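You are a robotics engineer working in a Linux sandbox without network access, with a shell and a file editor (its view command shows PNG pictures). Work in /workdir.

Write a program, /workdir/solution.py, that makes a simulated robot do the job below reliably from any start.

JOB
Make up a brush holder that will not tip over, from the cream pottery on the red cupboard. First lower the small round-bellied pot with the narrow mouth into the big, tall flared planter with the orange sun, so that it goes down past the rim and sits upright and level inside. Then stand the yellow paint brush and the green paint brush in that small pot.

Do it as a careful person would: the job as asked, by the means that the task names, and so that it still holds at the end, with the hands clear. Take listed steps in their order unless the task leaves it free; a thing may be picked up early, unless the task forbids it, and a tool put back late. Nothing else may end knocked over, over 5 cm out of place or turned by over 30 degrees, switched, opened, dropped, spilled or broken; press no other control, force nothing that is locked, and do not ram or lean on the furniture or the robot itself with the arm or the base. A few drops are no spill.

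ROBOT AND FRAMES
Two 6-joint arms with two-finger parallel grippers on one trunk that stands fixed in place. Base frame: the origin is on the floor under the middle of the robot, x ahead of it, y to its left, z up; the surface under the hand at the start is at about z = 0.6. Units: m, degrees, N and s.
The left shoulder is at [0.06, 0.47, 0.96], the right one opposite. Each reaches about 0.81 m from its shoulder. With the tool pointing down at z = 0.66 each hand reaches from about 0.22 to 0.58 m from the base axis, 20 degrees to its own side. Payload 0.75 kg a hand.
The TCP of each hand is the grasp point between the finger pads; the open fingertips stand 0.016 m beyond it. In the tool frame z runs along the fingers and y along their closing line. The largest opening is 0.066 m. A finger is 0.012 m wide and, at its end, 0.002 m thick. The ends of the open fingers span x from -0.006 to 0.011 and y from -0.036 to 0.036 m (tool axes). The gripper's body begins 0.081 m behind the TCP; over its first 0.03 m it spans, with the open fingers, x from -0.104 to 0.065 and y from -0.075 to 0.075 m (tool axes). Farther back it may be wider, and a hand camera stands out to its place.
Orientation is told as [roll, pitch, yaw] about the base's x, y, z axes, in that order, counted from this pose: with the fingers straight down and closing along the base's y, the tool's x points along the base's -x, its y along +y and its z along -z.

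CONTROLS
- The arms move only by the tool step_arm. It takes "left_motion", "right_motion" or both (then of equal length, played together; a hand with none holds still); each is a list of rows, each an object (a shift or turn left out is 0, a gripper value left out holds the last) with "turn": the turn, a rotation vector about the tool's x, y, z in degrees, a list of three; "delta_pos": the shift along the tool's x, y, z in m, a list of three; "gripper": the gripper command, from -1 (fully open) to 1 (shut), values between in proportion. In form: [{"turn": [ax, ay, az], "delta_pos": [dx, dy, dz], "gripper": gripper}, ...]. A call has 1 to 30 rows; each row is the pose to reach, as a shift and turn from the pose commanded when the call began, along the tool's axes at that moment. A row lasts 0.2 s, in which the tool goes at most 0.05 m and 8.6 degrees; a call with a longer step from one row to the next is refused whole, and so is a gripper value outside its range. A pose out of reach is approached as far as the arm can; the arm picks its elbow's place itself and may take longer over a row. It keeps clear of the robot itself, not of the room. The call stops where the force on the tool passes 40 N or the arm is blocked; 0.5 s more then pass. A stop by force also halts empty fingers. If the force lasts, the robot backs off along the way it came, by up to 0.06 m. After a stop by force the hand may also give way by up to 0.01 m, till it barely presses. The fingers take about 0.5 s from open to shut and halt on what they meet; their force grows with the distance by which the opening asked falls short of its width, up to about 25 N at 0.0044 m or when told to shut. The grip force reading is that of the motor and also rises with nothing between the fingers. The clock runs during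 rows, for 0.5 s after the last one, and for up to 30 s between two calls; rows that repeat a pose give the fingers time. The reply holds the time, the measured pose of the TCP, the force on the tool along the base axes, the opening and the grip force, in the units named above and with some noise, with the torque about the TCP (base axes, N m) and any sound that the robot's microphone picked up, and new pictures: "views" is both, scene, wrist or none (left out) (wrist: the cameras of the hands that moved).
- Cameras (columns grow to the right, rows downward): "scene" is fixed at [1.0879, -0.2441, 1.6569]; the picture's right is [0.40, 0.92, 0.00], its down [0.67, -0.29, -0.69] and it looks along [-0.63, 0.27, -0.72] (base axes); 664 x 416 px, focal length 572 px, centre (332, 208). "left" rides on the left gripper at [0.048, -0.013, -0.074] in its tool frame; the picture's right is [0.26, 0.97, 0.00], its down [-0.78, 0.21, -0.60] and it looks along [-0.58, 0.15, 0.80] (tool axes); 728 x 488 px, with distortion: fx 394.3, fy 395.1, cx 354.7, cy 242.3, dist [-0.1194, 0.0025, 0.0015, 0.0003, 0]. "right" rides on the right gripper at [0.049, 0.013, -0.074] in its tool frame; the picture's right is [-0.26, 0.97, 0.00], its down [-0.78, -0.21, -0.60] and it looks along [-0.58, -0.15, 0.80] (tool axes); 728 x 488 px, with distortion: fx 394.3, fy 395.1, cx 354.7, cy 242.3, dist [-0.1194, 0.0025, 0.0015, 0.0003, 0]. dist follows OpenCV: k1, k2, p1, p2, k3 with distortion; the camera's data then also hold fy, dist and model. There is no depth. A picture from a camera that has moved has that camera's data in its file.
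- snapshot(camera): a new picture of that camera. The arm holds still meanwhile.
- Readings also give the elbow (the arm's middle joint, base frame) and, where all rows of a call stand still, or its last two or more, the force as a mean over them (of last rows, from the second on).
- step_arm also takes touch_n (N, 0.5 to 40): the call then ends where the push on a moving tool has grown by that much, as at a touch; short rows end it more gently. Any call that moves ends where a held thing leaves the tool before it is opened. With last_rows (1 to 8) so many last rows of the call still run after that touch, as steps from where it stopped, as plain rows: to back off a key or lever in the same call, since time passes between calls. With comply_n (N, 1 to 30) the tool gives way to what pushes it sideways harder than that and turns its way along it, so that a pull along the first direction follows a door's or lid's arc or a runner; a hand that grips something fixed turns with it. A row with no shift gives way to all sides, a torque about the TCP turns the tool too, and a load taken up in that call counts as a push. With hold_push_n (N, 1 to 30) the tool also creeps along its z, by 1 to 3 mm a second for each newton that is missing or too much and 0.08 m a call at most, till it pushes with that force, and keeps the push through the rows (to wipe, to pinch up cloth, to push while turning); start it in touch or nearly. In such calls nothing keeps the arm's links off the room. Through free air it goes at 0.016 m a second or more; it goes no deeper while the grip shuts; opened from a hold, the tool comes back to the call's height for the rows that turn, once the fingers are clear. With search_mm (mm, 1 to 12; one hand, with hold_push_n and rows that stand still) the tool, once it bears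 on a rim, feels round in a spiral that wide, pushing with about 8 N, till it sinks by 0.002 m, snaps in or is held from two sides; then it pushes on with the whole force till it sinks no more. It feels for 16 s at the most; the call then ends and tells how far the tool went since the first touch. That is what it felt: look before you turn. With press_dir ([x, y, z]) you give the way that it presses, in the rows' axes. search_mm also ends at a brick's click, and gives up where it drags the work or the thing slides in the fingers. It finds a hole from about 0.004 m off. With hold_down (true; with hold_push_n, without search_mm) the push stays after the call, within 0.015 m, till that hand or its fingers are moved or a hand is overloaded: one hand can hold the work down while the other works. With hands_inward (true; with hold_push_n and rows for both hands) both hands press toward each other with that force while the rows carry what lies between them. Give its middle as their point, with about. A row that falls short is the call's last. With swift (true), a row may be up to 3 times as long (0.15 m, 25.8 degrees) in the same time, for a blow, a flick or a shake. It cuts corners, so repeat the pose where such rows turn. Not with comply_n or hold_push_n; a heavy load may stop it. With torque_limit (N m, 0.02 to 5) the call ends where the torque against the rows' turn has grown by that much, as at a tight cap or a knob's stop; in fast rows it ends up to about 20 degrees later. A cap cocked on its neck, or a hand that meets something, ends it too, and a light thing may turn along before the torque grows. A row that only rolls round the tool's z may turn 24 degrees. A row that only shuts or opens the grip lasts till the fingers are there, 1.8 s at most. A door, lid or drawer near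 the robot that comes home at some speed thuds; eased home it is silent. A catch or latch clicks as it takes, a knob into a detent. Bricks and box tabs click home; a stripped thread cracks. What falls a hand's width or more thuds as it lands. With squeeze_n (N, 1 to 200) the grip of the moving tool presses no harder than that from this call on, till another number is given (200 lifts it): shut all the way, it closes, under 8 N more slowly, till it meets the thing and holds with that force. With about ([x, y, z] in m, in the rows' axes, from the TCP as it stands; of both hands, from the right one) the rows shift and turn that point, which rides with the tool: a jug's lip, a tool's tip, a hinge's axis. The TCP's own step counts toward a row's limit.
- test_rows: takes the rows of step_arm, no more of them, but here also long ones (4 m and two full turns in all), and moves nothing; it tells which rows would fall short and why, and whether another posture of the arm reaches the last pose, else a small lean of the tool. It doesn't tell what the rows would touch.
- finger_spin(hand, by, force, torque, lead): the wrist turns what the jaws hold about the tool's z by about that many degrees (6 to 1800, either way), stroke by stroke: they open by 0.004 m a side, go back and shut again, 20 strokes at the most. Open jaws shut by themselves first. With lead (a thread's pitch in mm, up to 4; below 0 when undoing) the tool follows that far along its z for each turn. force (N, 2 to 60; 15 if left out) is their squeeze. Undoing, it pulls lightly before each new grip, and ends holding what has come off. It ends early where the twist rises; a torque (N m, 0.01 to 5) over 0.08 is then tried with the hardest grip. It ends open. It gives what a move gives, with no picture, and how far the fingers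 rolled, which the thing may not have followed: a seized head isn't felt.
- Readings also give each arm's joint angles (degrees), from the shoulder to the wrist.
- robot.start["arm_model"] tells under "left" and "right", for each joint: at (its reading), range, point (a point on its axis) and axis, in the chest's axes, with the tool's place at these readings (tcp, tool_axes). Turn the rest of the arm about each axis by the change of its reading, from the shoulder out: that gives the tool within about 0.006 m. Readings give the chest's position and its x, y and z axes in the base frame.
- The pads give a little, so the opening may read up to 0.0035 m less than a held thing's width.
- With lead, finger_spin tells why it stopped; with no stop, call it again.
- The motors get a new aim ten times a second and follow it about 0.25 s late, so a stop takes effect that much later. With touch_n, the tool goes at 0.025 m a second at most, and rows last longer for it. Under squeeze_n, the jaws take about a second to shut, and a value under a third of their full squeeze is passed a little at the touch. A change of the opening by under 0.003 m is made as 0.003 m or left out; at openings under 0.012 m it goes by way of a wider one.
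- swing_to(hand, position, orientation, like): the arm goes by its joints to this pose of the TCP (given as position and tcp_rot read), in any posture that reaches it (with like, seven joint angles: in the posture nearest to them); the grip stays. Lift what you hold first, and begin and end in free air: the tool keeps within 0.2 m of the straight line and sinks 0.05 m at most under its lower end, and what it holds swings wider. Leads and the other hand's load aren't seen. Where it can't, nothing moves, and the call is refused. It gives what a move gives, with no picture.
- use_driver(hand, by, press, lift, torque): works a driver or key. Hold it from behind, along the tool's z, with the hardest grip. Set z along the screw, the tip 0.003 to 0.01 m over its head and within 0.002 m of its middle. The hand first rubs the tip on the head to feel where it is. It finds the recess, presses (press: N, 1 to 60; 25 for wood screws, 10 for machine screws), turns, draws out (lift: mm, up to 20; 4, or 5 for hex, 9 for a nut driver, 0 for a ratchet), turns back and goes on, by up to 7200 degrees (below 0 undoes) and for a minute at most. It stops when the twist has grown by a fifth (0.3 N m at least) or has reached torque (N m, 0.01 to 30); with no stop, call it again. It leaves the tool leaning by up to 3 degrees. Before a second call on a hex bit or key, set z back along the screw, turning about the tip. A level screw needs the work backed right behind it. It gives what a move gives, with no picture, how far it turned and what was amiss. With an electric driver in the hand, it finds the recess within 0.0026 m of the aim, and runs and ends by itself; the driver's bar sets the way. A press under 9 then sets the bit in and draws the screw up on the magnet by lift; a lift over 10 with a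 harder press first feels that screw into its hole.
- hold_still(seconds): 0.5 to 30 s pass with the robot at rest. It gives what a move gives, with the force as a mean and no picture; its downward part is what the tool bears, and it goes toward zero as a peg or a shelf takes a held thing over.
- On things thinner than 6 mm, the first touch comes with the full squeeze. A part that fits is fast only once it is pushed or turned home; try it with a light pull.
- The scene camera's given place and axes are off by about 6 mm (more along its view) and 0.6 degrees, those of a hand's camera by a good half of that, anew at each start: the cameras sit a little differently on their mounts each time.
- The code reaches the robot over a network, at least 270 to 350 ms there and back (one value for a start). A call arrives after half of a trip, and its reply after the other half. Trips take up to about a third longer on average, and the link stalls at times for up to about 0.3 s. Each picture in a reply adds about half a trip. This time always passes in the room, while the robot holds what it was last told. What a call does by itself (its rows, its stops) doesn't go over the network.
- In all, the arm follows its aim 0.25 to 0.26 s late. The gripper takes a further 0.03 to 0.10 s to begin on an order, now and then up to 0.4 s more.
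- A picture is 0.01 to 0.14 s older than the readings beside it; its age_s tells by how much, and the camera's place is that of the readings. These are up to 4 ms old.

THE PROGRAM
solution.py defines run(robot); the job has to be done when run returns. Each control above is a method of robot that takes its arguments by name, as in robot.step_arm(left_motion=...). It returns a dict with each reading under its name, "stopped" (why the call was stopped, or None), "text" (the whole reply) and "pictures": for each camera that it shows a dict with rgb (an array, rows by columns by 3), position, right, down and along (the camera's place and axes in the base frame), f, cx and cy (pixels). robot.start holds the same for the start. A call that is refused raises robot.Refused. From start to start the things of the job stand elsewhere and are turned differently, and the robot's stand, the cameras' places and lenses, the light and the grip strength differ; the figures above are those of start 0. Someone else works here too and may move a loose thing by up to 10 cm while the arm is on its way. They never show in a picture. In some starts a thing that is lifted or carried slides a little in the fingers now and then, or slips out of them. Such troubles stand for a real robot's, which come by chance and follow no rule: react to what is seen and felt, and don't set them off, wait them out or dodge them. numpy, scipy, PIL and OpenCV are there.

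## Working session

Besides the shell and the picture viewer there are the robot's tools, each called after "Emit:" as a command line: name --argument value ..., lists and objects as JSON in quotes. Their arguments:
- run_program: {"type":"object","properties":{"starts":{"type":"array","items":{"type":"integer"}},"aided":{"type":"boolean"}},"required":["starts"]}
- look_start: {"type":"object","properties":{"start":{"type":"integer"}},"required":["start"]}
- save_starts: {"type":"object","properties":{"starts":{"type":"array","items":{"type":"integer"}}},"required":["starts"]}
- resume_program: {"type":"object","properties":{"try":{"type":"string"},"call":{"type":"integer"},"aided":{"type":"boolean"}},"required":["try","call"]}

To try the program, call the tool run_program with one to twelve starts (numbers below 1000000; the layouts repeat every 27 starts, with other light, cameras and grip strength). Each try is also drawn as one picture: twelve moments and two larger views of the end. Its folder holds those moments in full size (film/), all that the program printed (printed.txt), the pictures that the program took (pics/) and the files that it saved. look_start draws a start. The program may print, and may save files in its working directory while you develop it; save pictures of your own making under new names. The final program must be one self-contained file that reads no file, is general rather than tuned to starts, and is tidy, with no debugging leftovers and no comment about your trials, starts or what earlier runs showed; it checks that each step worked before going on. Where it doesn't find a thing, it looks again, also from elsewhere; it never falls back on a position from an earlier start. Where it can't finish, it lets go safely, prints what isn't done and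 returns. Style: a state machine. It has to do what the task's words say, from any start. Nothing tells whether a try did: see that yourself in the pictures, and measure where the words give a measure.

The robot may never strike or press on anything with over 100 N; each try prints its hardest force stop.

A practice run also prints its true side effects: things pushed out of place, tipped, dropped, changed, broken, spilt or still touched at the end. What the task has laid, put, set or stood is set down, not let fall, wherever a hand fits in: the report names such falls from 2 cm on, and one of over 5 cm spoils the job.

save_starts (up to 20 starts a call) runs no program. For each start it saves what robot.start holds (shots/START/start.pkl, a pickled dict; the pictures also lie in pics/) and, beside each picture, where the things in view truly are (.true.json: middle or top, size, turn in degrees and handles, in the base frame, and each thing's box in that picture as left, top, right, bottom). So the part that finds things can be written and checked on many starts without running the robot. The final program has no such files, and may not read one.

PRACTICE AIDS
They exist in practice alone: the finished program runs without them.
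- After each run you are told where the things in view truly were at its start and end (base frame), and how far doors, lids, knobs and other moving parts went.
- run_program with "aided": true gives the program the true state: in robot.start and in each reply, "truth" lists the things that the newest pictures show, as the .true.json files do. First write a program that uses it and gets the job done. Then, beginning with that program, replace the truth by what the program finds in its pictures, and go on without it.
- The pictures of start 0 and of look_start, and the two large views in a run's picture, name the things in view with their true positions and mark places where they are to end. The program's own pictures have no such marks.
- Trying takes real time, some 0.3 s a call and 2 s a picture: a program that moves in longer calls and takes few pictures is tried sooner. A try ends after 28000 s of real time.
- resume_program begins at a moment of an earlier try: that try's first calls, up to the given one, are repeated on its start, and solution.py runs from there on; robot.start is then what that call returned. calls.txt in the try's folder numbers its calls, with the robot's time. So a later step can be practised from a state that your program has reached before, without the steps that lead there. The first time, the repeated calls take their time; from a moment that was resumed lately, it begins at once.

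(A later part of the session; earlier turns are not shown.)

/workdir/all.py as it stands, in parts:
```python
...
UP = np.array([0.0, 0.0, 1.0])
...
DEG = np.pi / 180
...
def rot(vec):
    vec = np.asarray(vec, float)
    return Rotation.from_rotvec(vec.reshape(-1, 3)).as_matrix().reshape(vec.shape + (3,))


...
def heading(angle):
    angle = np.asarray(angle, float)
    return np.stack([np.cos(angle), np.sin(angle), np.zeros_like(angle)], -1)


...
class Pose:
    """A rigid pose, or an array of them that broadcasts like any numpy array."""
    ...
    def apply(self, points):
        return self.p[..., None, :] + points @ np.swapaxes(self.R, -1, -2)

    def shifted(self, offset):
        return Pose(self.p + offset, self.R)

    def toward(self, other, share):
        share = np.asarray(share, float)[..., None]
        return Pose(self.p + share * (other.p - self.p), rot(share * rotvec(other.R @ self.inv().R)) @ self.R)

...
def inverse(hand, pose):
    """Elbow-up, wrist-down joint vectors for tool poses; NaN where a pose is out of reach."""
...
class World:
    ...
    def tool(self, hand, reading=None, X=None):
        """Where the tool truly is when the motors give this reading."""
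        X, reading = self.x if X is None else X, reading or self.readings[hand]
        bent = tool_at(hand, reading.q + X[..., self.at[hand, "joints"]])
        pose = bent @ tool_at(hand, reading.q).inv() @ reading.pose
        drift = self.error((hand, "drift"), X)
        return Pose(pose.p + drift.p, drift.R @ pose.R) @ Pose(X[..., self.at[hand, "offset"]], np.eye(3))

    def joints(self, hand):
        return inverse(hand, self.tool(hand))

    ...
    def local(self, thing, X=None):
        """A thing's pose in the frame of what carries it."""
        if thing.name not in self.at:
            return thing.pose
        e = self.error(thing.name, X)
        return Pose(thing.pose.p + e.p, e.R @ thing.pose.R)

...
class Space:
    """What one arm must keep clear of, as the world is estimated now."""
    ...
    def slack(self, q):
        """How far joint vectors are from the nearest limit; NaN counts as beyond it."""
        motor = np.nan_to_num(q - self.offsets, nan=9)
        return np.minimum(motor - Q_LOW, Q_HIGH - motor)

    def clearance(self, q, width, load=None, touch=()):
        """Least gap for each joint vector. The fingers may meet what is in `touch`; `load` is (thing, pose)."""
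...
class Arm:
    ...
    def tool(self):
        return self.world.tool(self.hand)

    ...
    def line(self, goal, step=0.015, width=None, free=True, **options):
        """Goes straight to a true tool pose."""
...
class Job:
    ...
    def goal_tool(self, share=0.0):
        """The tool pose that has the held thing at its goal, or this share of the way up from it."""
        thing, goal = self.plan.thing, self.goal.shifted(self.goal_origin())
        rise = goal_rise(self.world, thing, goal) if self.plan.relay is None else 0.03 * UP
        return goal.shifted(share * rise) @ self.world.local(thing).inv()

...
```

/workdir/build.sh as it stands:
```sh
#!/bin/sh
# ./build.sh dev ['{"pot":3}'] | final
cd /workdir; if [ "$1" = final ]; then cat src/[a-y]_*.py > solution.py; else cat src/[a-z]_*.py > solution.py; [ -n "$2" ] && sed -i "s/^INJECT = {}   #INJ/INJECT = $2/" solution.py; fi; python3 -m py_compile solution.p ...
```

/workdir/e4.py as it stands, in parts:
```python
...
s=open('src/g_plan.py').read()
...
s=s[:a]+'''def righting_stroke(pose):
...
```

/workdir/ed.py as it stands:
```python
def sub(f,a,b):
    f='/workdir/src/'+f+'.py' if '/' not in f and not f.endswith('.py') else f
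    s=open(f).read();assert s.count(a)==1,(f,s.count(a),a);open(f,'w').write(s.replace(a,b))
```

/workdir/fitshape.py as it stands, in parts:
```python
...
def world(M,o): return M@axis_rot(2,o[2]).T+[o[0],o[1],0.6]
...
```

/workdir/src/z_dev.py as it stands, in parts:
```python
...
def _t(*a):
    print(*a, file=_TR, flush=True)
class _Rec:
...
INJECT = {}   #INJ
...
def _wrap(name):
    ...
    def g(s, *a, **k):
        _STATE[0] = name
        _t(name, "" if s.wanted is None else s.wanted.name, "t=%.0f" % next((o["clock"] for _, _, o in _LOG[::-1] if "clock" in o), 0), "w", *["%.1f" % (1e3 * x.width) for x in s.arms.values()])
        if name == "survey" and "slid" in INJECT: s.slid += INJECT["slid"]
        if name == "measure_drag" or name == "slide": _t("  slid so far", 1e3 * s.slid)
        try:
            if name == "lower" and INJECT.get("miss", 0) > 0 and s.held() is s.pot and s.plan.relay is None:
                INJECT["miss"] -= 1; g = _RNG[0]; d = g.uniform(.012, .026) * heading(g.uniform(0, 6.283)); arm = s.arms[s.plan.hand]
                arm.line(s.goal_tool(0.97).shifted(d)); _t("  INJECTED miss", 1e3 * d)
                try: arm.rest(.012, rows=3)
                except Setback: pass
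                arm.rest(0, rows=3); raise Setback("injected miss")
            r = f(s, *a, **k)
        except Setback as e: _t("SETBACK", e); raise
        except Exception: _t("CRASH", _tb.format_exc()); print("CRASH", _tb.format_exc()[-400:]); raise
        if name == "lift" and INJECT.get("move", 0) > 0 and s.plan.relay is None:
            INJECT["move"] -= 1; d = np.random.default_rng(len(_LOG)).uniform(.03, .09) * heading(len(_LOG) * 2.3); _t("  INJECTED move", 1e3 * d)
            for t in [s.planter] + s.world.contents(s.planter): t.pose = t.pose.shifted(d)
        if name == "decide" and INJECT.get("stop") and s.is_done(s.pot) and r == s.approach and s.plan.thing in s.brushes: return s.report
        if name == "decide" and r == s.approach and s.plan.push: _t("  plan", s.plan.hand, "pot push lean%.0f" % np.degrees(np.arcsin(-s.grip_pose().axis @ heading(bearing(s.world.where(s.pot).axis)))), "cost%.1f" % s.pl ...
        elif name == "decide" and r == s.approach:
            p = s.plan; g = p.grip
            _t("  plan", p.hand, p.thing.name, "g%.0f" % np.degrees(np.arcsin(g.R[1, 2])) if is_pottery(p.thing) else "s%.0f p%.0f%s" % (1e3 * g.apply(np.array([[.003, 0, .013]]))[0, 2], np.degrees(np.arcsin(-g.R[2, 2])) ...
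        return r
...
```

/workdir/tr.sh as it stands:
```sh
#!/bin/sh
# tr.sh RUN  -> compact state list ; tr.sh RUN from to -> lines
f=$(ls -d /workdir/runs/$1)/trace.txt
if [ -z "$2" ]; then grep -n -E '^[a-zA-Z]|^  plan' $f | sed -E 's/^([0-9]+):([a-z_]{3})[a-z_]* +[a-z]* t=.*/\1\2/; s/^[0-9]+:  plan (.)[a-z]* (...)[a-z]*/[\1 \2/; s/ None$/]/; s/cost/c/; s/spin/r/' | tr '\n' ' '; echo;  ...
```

Emit:
run_program --starts '[100,101,102,103,104,105,106,107,109,110]' --aided true

```text
start 100: the program ran to its end; ended at 70 s after 29 calls; force stops 0; side effects: none; picture: runs/063_start100/film.png
truly, at the start (base frame, m): sun pinch pot middle [0.449, 0.086, 0.641], turned -53.0 degrees; sun planter top [0.365, 0.205, 0.607], turned -53.0 degrees; paint brush middle [0.373, -0.068, 0.604], turned 103.0 degrees; sun cup top [0.449, 0.086, 0.607], turned -53.0 degrees; paint brush middle [0.491, 0.263, 0.604], turned -46.0 degrees; envelope pack middle [0.499, 0.389, 1.024], turned -45.0 degrees; striped mug middle [0.403, 0.53, 1.051], turned -45.0 degrees; voucher stand middle [0.554, 0.451, 1.105], turned -45.0 degrees; saucer middle [0.654, 0.287, 1.03], turned -53.0 degrees; cream bud vase middle [0.654, 0.287, 1.078], turned -53.0 degrees; candle holder middle [0.735, 0.205, 1.039], turned -45.0 degrees; sun planter middle [0.365, 0.205, 0.657], turned -53.0 degrees; sun bowl middle [0.555, -0.019, 0.636], turned -65.0 degrees
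truly, at the end (base frame, m): sun pinch pot middle [0.372, 0.208, 0.648], turned 17.0 degrees; sun planter top [0.367, 0.207, 0.607], turned -53.0 degrees; paint brush middle [0.373, -0.068, 0.604], turned 103.0 degrees; sun cup top [0.372, 0.208, 0.614], turned 17.0 degrees; paint brush middle [0.491, 0.263, 0.604], turned -46.0 degrees; envelope pack middle [0.499, 0.389, 1.024], turned -45.0 degrees; saucer middle [0.654, 0.287, 1.03], turned -53.0 degrees; cream bud vase middle [0.654, 0.287, 1.078], turned -53.0 degrees; sun planter middle [0.367, 0.207, 0.656], turned -53.0 degrees; candle holder middle [0.735, 0.205, 1.039], turned -45.0 degrees; candle middle [0.735, 0.205, 1.135], turned -45.0 degrees
Setback: injected miss
Not done: the yellow brush does not stand in the pot; the green brush does not stand in the pot

start 101: the program ran to its end; ended at 160 s after 66 calls; force stops 0; side effects: none; picture: runs/063_start101/film.png
truly, at the start (base frame, m): sun pinch pot middle [0.401, -0.208, 0.641], turned 88.0 degrees; sun planter top [0.523, 0.015, 0.607], turned -53.0 degrees; paint brush middle [0.237, -0.134, 0.604], turned -81.0 degrees; sun cup top [0.401, -0.208, 0.607], turned 88.0 degrees; paint brush middle [0.56, -0.316, 0.604], turned 78.0 degrees; key bunch middle [0.345, 0.086, 0.61], turned -70.0 degrees; rota sheet middle [0.333, 0.087, 0.601], its own corners [[0.299, 0.215, 0.601], [0.202, 0.088, 0.6], [0.368, -0.04, 0.605], [0.465, 0.087, 0.6]], 100% lying open; candle holder middle [0.715, -0.325, 1.039], turned -90.0 degrees; sun planter middle [0.523, 0.015, 0.657], turned -53.0 degrees; card pack middle [0.712, -0.443, 1.059], turned -90.0 degrees; candle middle [0.715, -0.325, 1.135], turned -90.0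 degrees; card holder middle [0.711, -0.443, 1.072], turned -90.0 degrees; saucer middle [0.715, -0.209, 1.03], turned -98.0 degrees; cream bud vase middle [0.715, -0.209, 1.078], turned -98.0 degrees; terracotta cup middle [0.675, -0.558, 1.054], turned -98.0 degrees; sun bowl middle [0.429, -0.356, 0.636], turned -110.0 degrees
truly, at the end (base frame, m): sun pinch pot middle [0.509, 0.034, 0.648], turned 168.0 degrees; sun planter top [0.51, 0.035, 0.607], turned -48.0 degrees; paint brush middle [0.237, -0.134, 0.604], turned -81.0 degrees; sun cup top [0.509, 0.034, 0.614], turned 168.0 degrees; paint brush middle [0.56, -0.316, 0.604], turned 78.0 degrees; striped mug middle [0.71, 0.14, 1.051], turned -90.0 degrees; envelope pack middle [0.678, -0.028, 1.024], turned -90.0 degrees; voucher stand middle [0.761, -0.023, 1.105], turned -90.0 degrees; sun planter middle [0.51, 0.035, 0.656], turned -48.0 degrees; saucer middle [0.715, -0.209, 1.03], turned -98.0 degrees; cream bud vase middle [0.715, -0.209, 1.078], turned -98.0 degrees; key bunch middle [0.345, 0.086, 0.61], turned -70.0 degrees; rota sheet middle [0.333, 0.087, 0.601], its own corners [[0.299, 0.215, 0.601], [0.202, 0.088, 0.6], [0.368, -0.04, 0.605], [0.465, 0.087, 0.6]], 100% lying open
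Setback: injected miss
Not done: the yellow brush does not stand in the pot; the green brush does not stand in the pot

start 102: the program ran to its end; ended at 75 s after 28 calls; force stops 0; side effects: none; picture: runs/063_start102/film.png
truly, at the start (base frame, m): sun pinch pot middle [0.378, -0.307, 0.641], turned -98.0 degrees; paint brush middle [0.241, -0.406, 0.604], turned 86.0 degrees; sun cup top [0.378, -0.307, 0.607], turned -98.0 degrees; paint brush middle [0.518, -0.371, 0.604], turned -78.0 degrees; key bunch middle [0.295, -0.014, 0.61], turned -70.0 degrees; rota sheet middle [0.283, -0.013, 0.601], its own corners [[0.249, 0.115, 0.601], [0.152, -0.012, 0.6], [0.318, -0.14, 0.605], [0.415, -0.013, 0.6]], 100% lying open; sun planter middle [0.484, -0.116, 0.657], turned 152.0 degrees; sun bowl middle [0.379, -0.456, 0.636], turned -110.0 degrees; saucer middle [0.665, -0.309, 1.03], turned -98.0 degrees; cream bud vase middle [0.665, -0.309, 1.078], turned -98.0 degrees; candle holder middle [0.665, -0.425, 1.039], turned -90.0 degrees; envelope pack middle [0.628, -0.128, 1.024], turned -90.0 degrees; striped mug middle [0.66, 0.04, 1.051], turned -90.0 degrees; doodled cup middle [0.32, -0.61, 0.635], turned -98.0 degrees
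truly, at the end (base frame, m): sun pinch pot middle [0.479, -0.115, 0.648], turned -142.0 degrees; sun planter top [0.483, -0.117, 0.607], turned 152.0 degrees; paint brush middle [0.241, -0.406, 0.604], turned 86.0 degrees; sun cup top [0.479, -0.115, 0.614], turned -142.0 degrees; paint brush middle [0.518, -0.371, 0.604], turned -78.0 degrees; envelope pack middle [0.628, -0.128, 1.024], turned -90.0 degrees; voucher stand middle [0.711, -0.123, 1.105], turned -90.0 degrees; saucer middle [0.665, -0.309, 1.03], turned -98.0 degrees; cream bud vase middle [0.665, -0.309, 1.078], turned -98.0 degrees; striped mug middle [0.66, 0.04, 1.051], turned -90.0 degrees; sun planter middle [0.483, -0.117, 0.656], turned 152.0 degrees; candle holder middle [0.665, -0.425, 1.039], turned -90.0 degrees; glazed vase middle [0.66, 0.2, 1.086], turned 43.0 degrees; key bunch middle [0.295, -0.014, 0.61], turned -70.0 degrees
Setback: injected miss
Not done: the yellow brush does not stand in the pot; the green brush does not stand in the pot

start 103: the program ran to its end; ended at 74 s after 30 calls; force stops 0; side effects: none; picture: runs/063_start103/film.png
truly, at the start (base frame, m): sun pinch pot middle [0.413, 0.121, 0.641], turned -53.0 degrees; sun planter top [0.33, 0.241, 0.607], turned -53.0 degrees; paint brush middle [0.403, -0.059, 0.604], turned -34.0 degrees; paint brush middle [0.569, 0.162, 0.604], turned 132.0 degrees; envelope pack middle [0.464, 0.424, 1.024], turned -45.0 degrees; voucher stand middle [0.519, 0.487, 1.105], turned -45.0 degrees; striped mug middle [0.368, 0.565, 1.051], turned -45.0 degrees; saucer middle [0.618, 0.322, 1.03], turned -53.0 degrees; cream bud vase middle [0.618, 0.322, 1.078], turned -53.0 degrees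; sun planter middle [0.33, 0.241, 0.657], turned -53.0 degrees; glazed vase middle [0.255, 0.679, 1.086], turned 88.0 degrees; candle holder middle [0.7, 0.24, 1.039], turned -45.0 degrees; sun bowl middle [0.52, 0.017, 0.636], turned -65.0 degrees; candle middle [0.7, 0.24, 1.135], turned -45.0 degrees; key bunch middle [0.148, 0.269, 0.61], turned -25.0 degrees; rota sheet middle [0.139, 0.262, 0.601], its own corners [[0.024, 0.328, 0.601], [0.045, 0.169, 0.6], [0.253, 0.197, 0.605], [0.232, 0.355, 0.6]], 100% lying open
truly, at the end (base frame, m): sun pinch pot middle [0.331, 0.241, 0.648], turned 6.0 degrees; sun planter top [0.332, 0.24, 0.607], turned -53.0 degrees; paint brush middle [0.403, -0.059, 0.604], turned -34.0 degrees; sun cup top [0.331, 0.241, 0.614], turned 6.0 degrees; paint brush middle [0.569, 0.162, 0.604], turned 132.0 degrees; sun bowl middle [0.52, 0.017, 0.636], turned -65.0 degrees; envelope pack middle [0.464, 0.424, 1.024], turned -45.0 degrees; striped mug middle [0.368, 0.565, 1.051], turned -45.0 degrees; doodled cup middle [0.587, -0.134, 0.635], turned -53.0 degrees; voucher stand middle [0.519, 0.487, 1.105], turned -45.0 degrees; glazed vase middle [0.255, 0.679, 1.086], turned 88.0 degrees; sun planter middle [0.332, 0.24, 0.656], turned -53.0 degrees; cream bud vase middle [0.618, 0.322, 1.078], turned -53.0 degrees; saucer middle [0.618, 0.322, 1.03], turned -53.0 degrees; key bunch middle [0.148, 0.269, 0.61], turned -25.0 degrees; rota sheet middle [0.139, 0.262, 0.601], its own corners [[0.024, 0.328, 0.601], [0.045, 0.169, 0.6], [0.253, 0.197, 0.605], [0.232, 0.355, 0.6]], 100% lying open
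truly, parts that move: red cupboard right door turns from 0 (shut) to 110 (open) degrees: 0 at the start, 0 to 0 on the way, 0 at the end
Setback: injected miss
Not done: the yellow brush does not stand in the pot; the green brush does not stand in the pot

start 104: the program ran to its end; ended at 108 s after 45 calls; force stops 0; side effects: none; picture: runs/063_start104/film.png
truly, at the start (base frame, m): sun pinch pot middle [0.343, -0.205, 0.641], turned -3.0 degrees; paint brush middle [0.249, -0.282, 0.604], turned 73.0 degrees; sun cup top [0.343, -0.205, 0.607], turned -3.0 degrees; paint brush middle [0.538, -0.324, 0.604], turned -101.0 degrees; key bunch middle [0.295, 0.086, 0.61], turned -70.0 degrees; rota sheet middle [0.283, 0.087, 0.601], its own corners [[0.249, 0.215, 0.601], [0.152, 0.088, 0.6], [0.318, -0.04, 0.605], [0.415, 0.087, 0.6]], 100% lying open; sun planter middle [0.502, -0.038, 0.657], turned -116.0 degrees; envelope pack middle [0.628, -0.028, 1.024], turned -90.0 degrees; terracotta cup middle [0.625, -0.558, 1.054], turned -98.0 degrees; card pack middle [0.662, -0.443, 1.059], turned -90.0 degrees; sun bowl middle [0.379, -0.356, 0.636], turned -110.0 degrees; candle holder middle [0.665, -0.325, 1.039], turned -90.0 degrees; card holder middle [0.661, -0.443, 1.072], turned -90.0 degrees; doodled cup middle [0.32, -0.51, 0.635], turned -98.0 degrees; saucer middle [0.665, -0.209, 1.03], turned -98.0 degrees; cream bud vase middle [0.665, -0.209, 1.078], turned -98.0 degrees
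truly, at the end (base frame, m): sun pinch pot middle [0.499, -0.035, 0.648], turned 175.0 degrees; sun planter top [0.502, -0.037, 0.607], turned -116.0 degrees; paint brush middle [0.249, -0.282, 0.604], turned 73.0 degrees; sun cup top [0.499, -0.035, 0.614], turned 175.0 degrees; paint brush middle [0.538, -0.324, 0.604], turned -101.0 degrees; envelope pack middle [0.628, -0.028, 1.024], turned -90.0 degrees; saucer middle [0.665, -0.209, 1.03], turned -98.0 degrees; cream bud vase middle [0.665, -0.209, 1.078], turned -98.0 degrees; striped mug middle [0.66, 0.14, 1.051], turned -90.0 degrees; sun planter middle [0.502, -0.037, 0.656], turned -116.0 degrees; candle holder middle [0.665, -0.325, 1.039], turned -90.0 degrees; key bunch middle [0.295, 0.086, 0.61], turned -70.0 degrees; rota sheet middle [0.283, 0.087, 0.601], its own corners [[0.249, 0.215, 0.601], [0.152, 0.088, 0.6], [0.318, -0.04, 0.605], [0.415, 0.087, 0.6]], 100% lying open; sun bowl middle [0.379, -0.356, 0.636], turned -110.0 degrees
Setback: injected miss
Not done: the yellow brush does not stand in the pot; the green brush does not stand in the pot

start 105: the program ran to its end; ended at 72 s after 27 calls; force stops 0; side effects: none; picture: runs/063_start105/film.png
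truly, at the start (base frame, m): sun pinch pot middle [0.413, 0.121, 0.641], turned -53.0 degrees; sun planter top [0.357, 0.364, 0.607], turned -146.0 degrees; paint brush middle [0.282, -0.009, 0.604], turned 145.0 degrees; sun cup top [0.413, 0.121, 0.607], turned -53.0 degrees; paint brush middle [0.424, 0.27, 0.604], turned 53.0 degrees; envelope pack middle [0.464, 0.424, 1.024], turned -45.0 degrees; striped mug middle [0.368, 0.566, 1.051], turned -45.0 degrees; voucher stand middle [0.519, 0.487, 1.105], turned -45.0 degrees; saucer middle [0.618, 0.322, 1.03], turned -53.0 degrees; cream bud vase middle [0.618, 0.322, 1.078], turned -53.0 degrees; sun bowl middle [0.52, 0.017, 0.636], turned -65.0 degrees; sun planter middle [0.357, 0.364, 0.657], turned -146.0 degrees; candle holder middle [0.7, 0.241, 1.039], turned -45.0 degrees; doodled cup middle [0.587, -0.134, 0.635], turned -53.0 degrees; key bunch middle [0.147, 0.269, 0.61], turned -25.0 degrees; rota sheet middle [0.139, 0.262, 0.601], its own corners [[0.024, 0.328, 0.601], [0.045, 0.169, 0.6], [0.253, 0.197, 0.605], [0.232, 0.355, 0.6]], 100% lying open
truly, at the end (base frame, m): sun pinch pot middle [0.352, 0.368, 0.648], turned 71.0 degrees; sun planter top [0.356, 0.366, 0.607], turned -147.0 degrees; paint brush middle [0.282, -0.009, 0.604], turned 145.0 degrees; sun cup top [0.352, 0.368, 0.614], turned 71.0 degrees; paint brush middle [0.424, 0.27, 0.604], turned 53.0 degrees; envelope pack middle [0.464, 0.424, 1.024], turned -45.0 degrees; striped mug middle [0.368, 0.566, 1.051], turned -45.0 degrees; voucher stand middle [0.519, 0.487, 1.105], turned -45.0 degrees; saucer middle [0.618, 0.322, 1.03], turned -53.0 degrees; sun planter middle [0.356, 0.366, 0.656], turned -147.0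 degrees; candle holder middle [0.7, 0.241, 1.039], turned -45.0 degrees; candle middle [0.7, 0.241, 1.135], turned -45.0 degrees
truly, parts that move: red cupboard right door turns from 0 (shut) to 110 (open) degrees: 0 at the start, 0 to 0 on the way, 0 at the end
Setback: injected miss
Not done: the yellow brush does not stand in the pot; the green brush does not stand in the pot

start 106: the program ran to its end; ended at 90 s after 33 calls; force stops 0; side effects: none; picture: runs/063_start106/film.png
truly, at the start (base frame, m): sun pinch pot middle [0.428, -0.257, 0.641], turned -98.0 degrees; paint brush middle [0.255, -0.265, 0.604], turned -108.0 degrees; paint brush middle [0.558, -0.293, 0.604], turned 84.0 degrees; key bunch middle [0.345, 0.036, 0.61], turned -70.0 degrees; rota sheet middle [0.333, 0.037, 0.601], its own corners [[0.299, 0.165, 0.601], [0.202, 0.038, 0.6], [0.368, -0.09, 0.605], [0.465, 0.037, 0.6]], 100% lying open; sun planter middle [0.527, -0.07, 0.657], turned -127.0 degrees; sun bowl middle [0.429, -0.406, 0.636], turned -110.0 degrees; doodled cup middle [0.37, -0.56, 0.635], turned -98.0 degrees; envelope pack middle [0.678, -0.078, 1.024], turned -90.0 degrees
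truly, at the end (base frame, m): sun pinch pot middle [0.534, -0.073, 0.648], turned 87.0 degrees; sun planter top [0.529, -0.071, 0.607], turned -127.0 degrees; paint brush middle [0.255, -0.265, 0.604], turned -108.0 degrees; sun cup top [0.534, -0.073, 0.614], turned 87.0 degrees; paint brush middle [0.558, -0.293, 0.604], turned 84.0 degrees; envelope pack middle [0.678, -0.078, 1.024], turned -90.0 degrees; voucher stand middle [0.761, -0.073, 1.105], turned -90.0 degrees; striped mug middle [0.71, 0.09, 1.051], turned -90.0 degrees; saucer middle [0.715, -0.259, 1.03], turned -98.0 degrees; cream bud vase middle [0.715, -0.259, 1.078], turned -98.0 degrees; candle holder middle [0.715, -0.375, 1.039], turned -90.0 degrees; sun planter middle [0.529, -0.071, 0.656], turned -127.0 degrees; candle middle [0.715, -0.375, 1.135], turned -90.0 degrees; glazed vase middle [0.71, 0.25, 1.086], turned 43.0 degrees
truly, parts that move: red cupboard right door turns from 0 (shut) to 110 (open) degrees: 0 at the start, 0 to 0 on the way, 0 at the end
Setback: injected miss
Not done: the yellow brush does not stand in the pot; the green brush does not stand in the pot

start 107: the program ran to its end; ended at 69 s after 28 calls; force stops 0; side effects: none; picture: runs/063_start107/film.png
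truly, at the start (base frame, m): sun pinch pot middle [0.449, 0.085, 0.641], turned -53.0 degrees; sun planter top [0.365, 0.205, 0.607], turned -53.0 degrees; paint brush middle [0.313, 0.002, 0.604], turned 136.0 degrees; paint brush middle [0.515, 0.228, 0.604], turned -57.0 degrees; envelope pack middle [0.499, 0.389, 1.024], turned -45.0 degrees; saucer middle [0.654, 0.287, 1.03], turned -53.0 degrees; cream bud vase middle [0.654, 0.287, 1.078], turned -53.0 degrees; sun planter middle [0.365, 0.205, 0.657], turned -53.0 degrees; candle holder middle [0.736, 0.205, 1.039], turned -45.0 degrees; sun bowl middle [0.555, -0.019, 0.636], turned -65.0 degrees; key bunch middle [0.183, 0.234, 0.61], turned -25.0 degrees; rota sheet middle [0.174, 0.227, 0.601], its own corners [[0.06, 0.292, 0.601], [0.08, 0.134, 0.6], [0.289, 0.161, 0.605], [0.267, 0.32, 0.6]], 100% lying open
truly, at the end (base frame, m): sun pinch pot middle [0.371, 0.208, 0.648], turned -14.0 degrees; sun planter top [0.367, 0.206, 0.607], turned -53.0 degrees; paint brush middle [0.313, 0.002, 0.604], turned 136.0 degrees; sun cup top [0.371, 0.208, 0.614], turned -14.0 degrees; paint brush middle [0.515, 0.228, 0.604], turned -57.0 degrees; envelope pack middle [0.499, 0.389, 1.024], turned -45.0 degrees; saucer middle [0.654, 0.287, 1.03], turned -53.0 degrees; cream bud vase middle [0.654, 0.287, 1.078], turned -53.0 degrees; sun planter middle [0.367, 0.206, 0.656], turned -53.0 degrees; candle holder middle [0.736, 0.205, 1.039], turned -45.0 degrees; candle middle [0.736, 0.205, 1.135], turned -45.0 degrees; key bunch middle [0.183, 0.234, 0.61], turned -25.0 degrees; rota sheet middle [0.174, 0.227, 0.601], its own corners [[0.06, 0.292, 0.601], [0.08, 0.134, 0.6], [0.289, 0.161, 0.605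], [0.267, 0.32, 0.6]], 100% lying open
truly, parts that move: red cupboard right door turns from 0 (shut) to 110 (open) degrees: 0 at the start, 0 to 0 on the way, 0 at the end
Setback: injected miss
Not done: the yellow brush does not stand in the pot; the green brush does not stand in the pot

start 109: the program ran to its end; ended at 129 s after 45 calls; force stops 0; side effects: none; picture: runs/063_start109/film.png
truly, at the start (base frame, m): sun pinch pot middle [0.395, 0.147, 0.641], turned -165.0 degrees; sun planter top [0.348, 0.327, 0.607], turned -126.0 degrees; paint brush middle [0.285, 0.026, 0.604], turned -24.0 degrees; paint brush middle [0.484, 0.205, 0.604], turned 131.0 degrees; envelope pack middle [0.464, 0.424, 1.024], turned -45.0 degrees; striped mug middle [0.368, 0.566, 1.051], turned -45.0 degrees; voucher stand middle [0.519, 0.487, 1.105], turned -45.0 degrees; sun bowl middle [0.52, 0.017, 0.636], turned -65.0 degrees; sun planter middle [0.348, 0.327, 0.657], turned -126.0 degrees; saucer middle [0.618, 0.322, 1.03], turned -53.0 degrees; cream bud vase middle [0.618, 0.322, 1.078], turned -53.0 degrees; key bunch middle [0.147, 0.269, 0.61], turned -25.0 degrees; rota sheet middle [0.139, 0.262, 0.601], its own corners [[0.024, 0.328, 0.601], [0.045, 0.169, 0.6], [0.253, 0.197, 0.605], [0.232, 0.355, 0.6]], 100% lying open; doodled cup middle [0.587, -0.134, 0.635], turned -53.0 degrees
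truly, at the end (base frame, m): sun pinch pot middle [0.351, 0.324, 0.648], turned -89.0 degrees; sun planter top [0.349, 0.327, 0.607], turned -126.0 degrees; paint brush middle [0.285, 0.026, 0.604], turned -24.0 degrees; sun cup top [0.351, 0.324, 0.614], turned -89.0 degrees; paint brush middle [0.484, 0.205, 0.604], turned 131.0 degrees; envelope pack middle [0.464, 0.424, 1.024], turned -45.0 degrees; sun planter middle [0.349, 0.327, 0.656], turned -126.0 degrees; striped mug middle [0.368, 0.566, 1.051], turned -45.0 degrees; voucher stand middle [0.519, 0.487, 1.105], turned -45.0 degrees; key bunch middle [0.147, 0.269, 0.61], turned -25.0 degrees; saucer middle [0.618, 0.322, 1.03], turned -53.0 degrees; rota sheet middle [0.139, 0.262, 0.601], its own corners [[0.024, 0.328, 0.601], [0.045, 0.169, 0.6], [0.253, 0.197, 0.605], [0.232, 0.355, 0.6]], 100% lying open; cream bud vase middle [0.618, 0.322, 1.078], turned -53.0 degrees; candle holder middle [0.7, 0.241, 1.039], turned -45.0 degrees
truly, parts that move: red cupboard right door turns from 0 (shut) to 110 (open) degrees: 0 at the start, 0 to 0 on the way, 0 at the end
Setback: injected miss
Not done: the yellow brush does not stand in the pot; the green brush does not stand in the pot

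start 110: the program ran to its end; ended at 171 s after 60 calls; force stops 0; side effects: none; picture: runs/063_start110/film.png
truly, at the start (base frame, m): sun pinch pot middle [0.413, 0.121, 0.641], turned -53.0 degrees; sun planter top [0.33, 0.241, 0.607], turned -53.0 degrees; paint brush middle [0.378, -0.08, 0.604], turned 164.0 degrees; sun cup top [0.413, 0.121, 0.607], turned -53.0 degrees; paint brush middle [0.508, 0.267, 0.604], turned -72.0 degrees; envelope pack middle [0.464, 0.424, 1.024], turned -45.0 degrees; saucer middle [0.618, 0.322, 1.03], turned -53.0 degrees; cream bud vase middle [0.618, 0.322, 1.078], turned -53.0 degrees; voucher stand middle [0.519, 0.487, 1.105], turned -45.0 degrees; sun planter middle [0.33, 0.241, 0.657], turned -53.0 degrees; striped mug middle [0.368, 0.565, 1.051], turned -45.0 degrees; candle holder middle [0.7, 0.24, 1.039], turned -45.0 degrees; sun bowl middle [0.52, 0.017, 0.636], turned -65.0 degrees; key bunch middle [0.148, 0.269, 0.61], turned -25.0 degrees; rota sheet middle [0.139, 0.262, 0.601], its own corners [[0.024, 0.328, 0.601], [0.045, 0.169, 0.6], [0.253, 0.197, 0.605], [0.232, 0.355, 0.6]], 100% lying open; doodled cup middle [0.587, -0.134, 0.635], turned -53.0 degrees
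truly, at the end (base frame, m): sun pinch pot middle [0.334, 0.235, 0.648], turned 19.0 degrees; sun planter top [0.331, 0.239, 0.607], turned -53.0 degrees; paint brush middle [0.378, -0.08, 0.604], turned 164.0 degrees; sun cup top [0.334, 0.235, 0.614], turned 19.0 degrees; paint brush middle [0.508, 0.267, 0.604], turned -72.0 degrees; envelope pack middle [0.464, 0.424, 1.024], turned -45.0 degrees; saucer middle [0.618, 0.322, 1.03], turned -53.0 degrees; cream bud vase middle [0.618, 0.322, 1.078], turned -53.0 degrees; voucher stand middle [0.519, 0.487, 1.105], turned -45.0 degrees; sun planter middle [0.331, 0.239, 0.656], turned -53.0 degrees; striped mug middle [0.368, 0.565, 1.051], turned -45.0 degrees; candle holder middle [0.7, 0.24, 1.039], turned -45.0 degrees; candle middle [0.7, 0.24, 1.135], turned -45.0 degrees; key bunch middle [0.148, 0.269, 0.61], turned -25.0 degrees; rota sheet middle [0.139, 0.262, 0.601], its own corners [[0.024, 0.328, 0.601], [0.045, 0.169, 0.6], [0.253, 0.197, 0.605], [0.232, 0.355, 0.6]], 100% lying open
Setback: the left arm stopped in row 4 (left hand): the held thing left the tool; the commanded pose is now the measured one
Setback: injected miss
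Not done: the yellow brush does not stand in the pot; the green brush does not stand in the pot
```

```bash
cd /workdir && for s in 100 101 102 103 104 105 106 107 109 110; do echo -n "$s: "; ./tr.sh 063_start$s | sed -E 's/[0-9]+([a-z]{3})/\1/g; s/.*SETBACK injected miss//' | cut -c1-200; awk '/INJECTED miss/{f=1} f&&/TRUE/{for(i=1;i<=NF;i++) if($i~/^pot/){sub(/y-?[0-9]+$/,"",$i); if($i!=l){printf "%s ", $i; l=$i}}} END{print ""}' runs/063_start$s/trace.txt | cut -c1-200; done
```

```text
100:  rec dec ins dec 
pot[372,208,648]t0 
101:  rec dec ins dec 
pot[509,34,648]t0 
102:  rec dec ins dec 
pot[479,-115,648]t0 
103:  rec dec ins dec loo dec 
pot[331,241,648]t0 
104:  rec dec ins dec 
pot[499,-35,648]t0 
105:  rec dec ins dec 
pot[352,368,648]t0 
106:  rec dec ins dec 
pot[534,-73,648]t0 
107:  rec dec ins dec 
pot[371,208,648]t0 
109:  rec dec sea dec ins dec [l pot push lean-0 c1.3 app pus mea dec 
pot[350,325,657]t35 pot[351,324,648]t0 
110:  rec dec ins dec 
pot[334,235,648]t0 
```

```bash
cd /workdir && cat > /tmp/p5.py <<'EOF'
from ed import sub
sub('z_dev', '''                arm.line(s.goal_tool(0.97).shifted(d)); _t("  INJECTED miss", 1e3 * d)
''', '''                T = s.goal_tool(0.97); mid = (T @ s.world.local(s.pot)).apply(np.array([[0, 0, .041]]))[0]; q0 = s.world.joints(s.plan.hand)
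                for k in range(300):
                    a = heading(g.uniform(0, 6.283)) * g.uniform(*INJECT.get("tilt", (0, 1))) * DEG; R = rot(a); d = g.uniform(0, .008) * heading(g.uniform(0, 6.283))
                    G = Pose(mid + d + 0.012 * UP + R @ (T.p - mid), R @ T.R); way = arm.tool.toward(G, np.linspace(0.1, 1, 10)); sp = Space(s.world, s.plan.hand); q = inverse(s.plan.hand, way)
                    if (sp.slack(q) > 0).all() and np.abs(np.diff(np.vstack([q0, q]), axis=0)).max() < 25 * DEG and sp.clearance(q, .006, (s.pot, s.world.local(s.pot))).min() > .004: break
                else: G = T
                arm.line(G); _t("  INJECTED miss", 1e3 * d, a / DEG, k)
''')
EOF
PYTHONPATH=. python3 /tmp/p5.py && ./build.sh dev '{"miss":1,"stop":1,"tilt":[42,62]}'
```

```text
2712 solution.py
```

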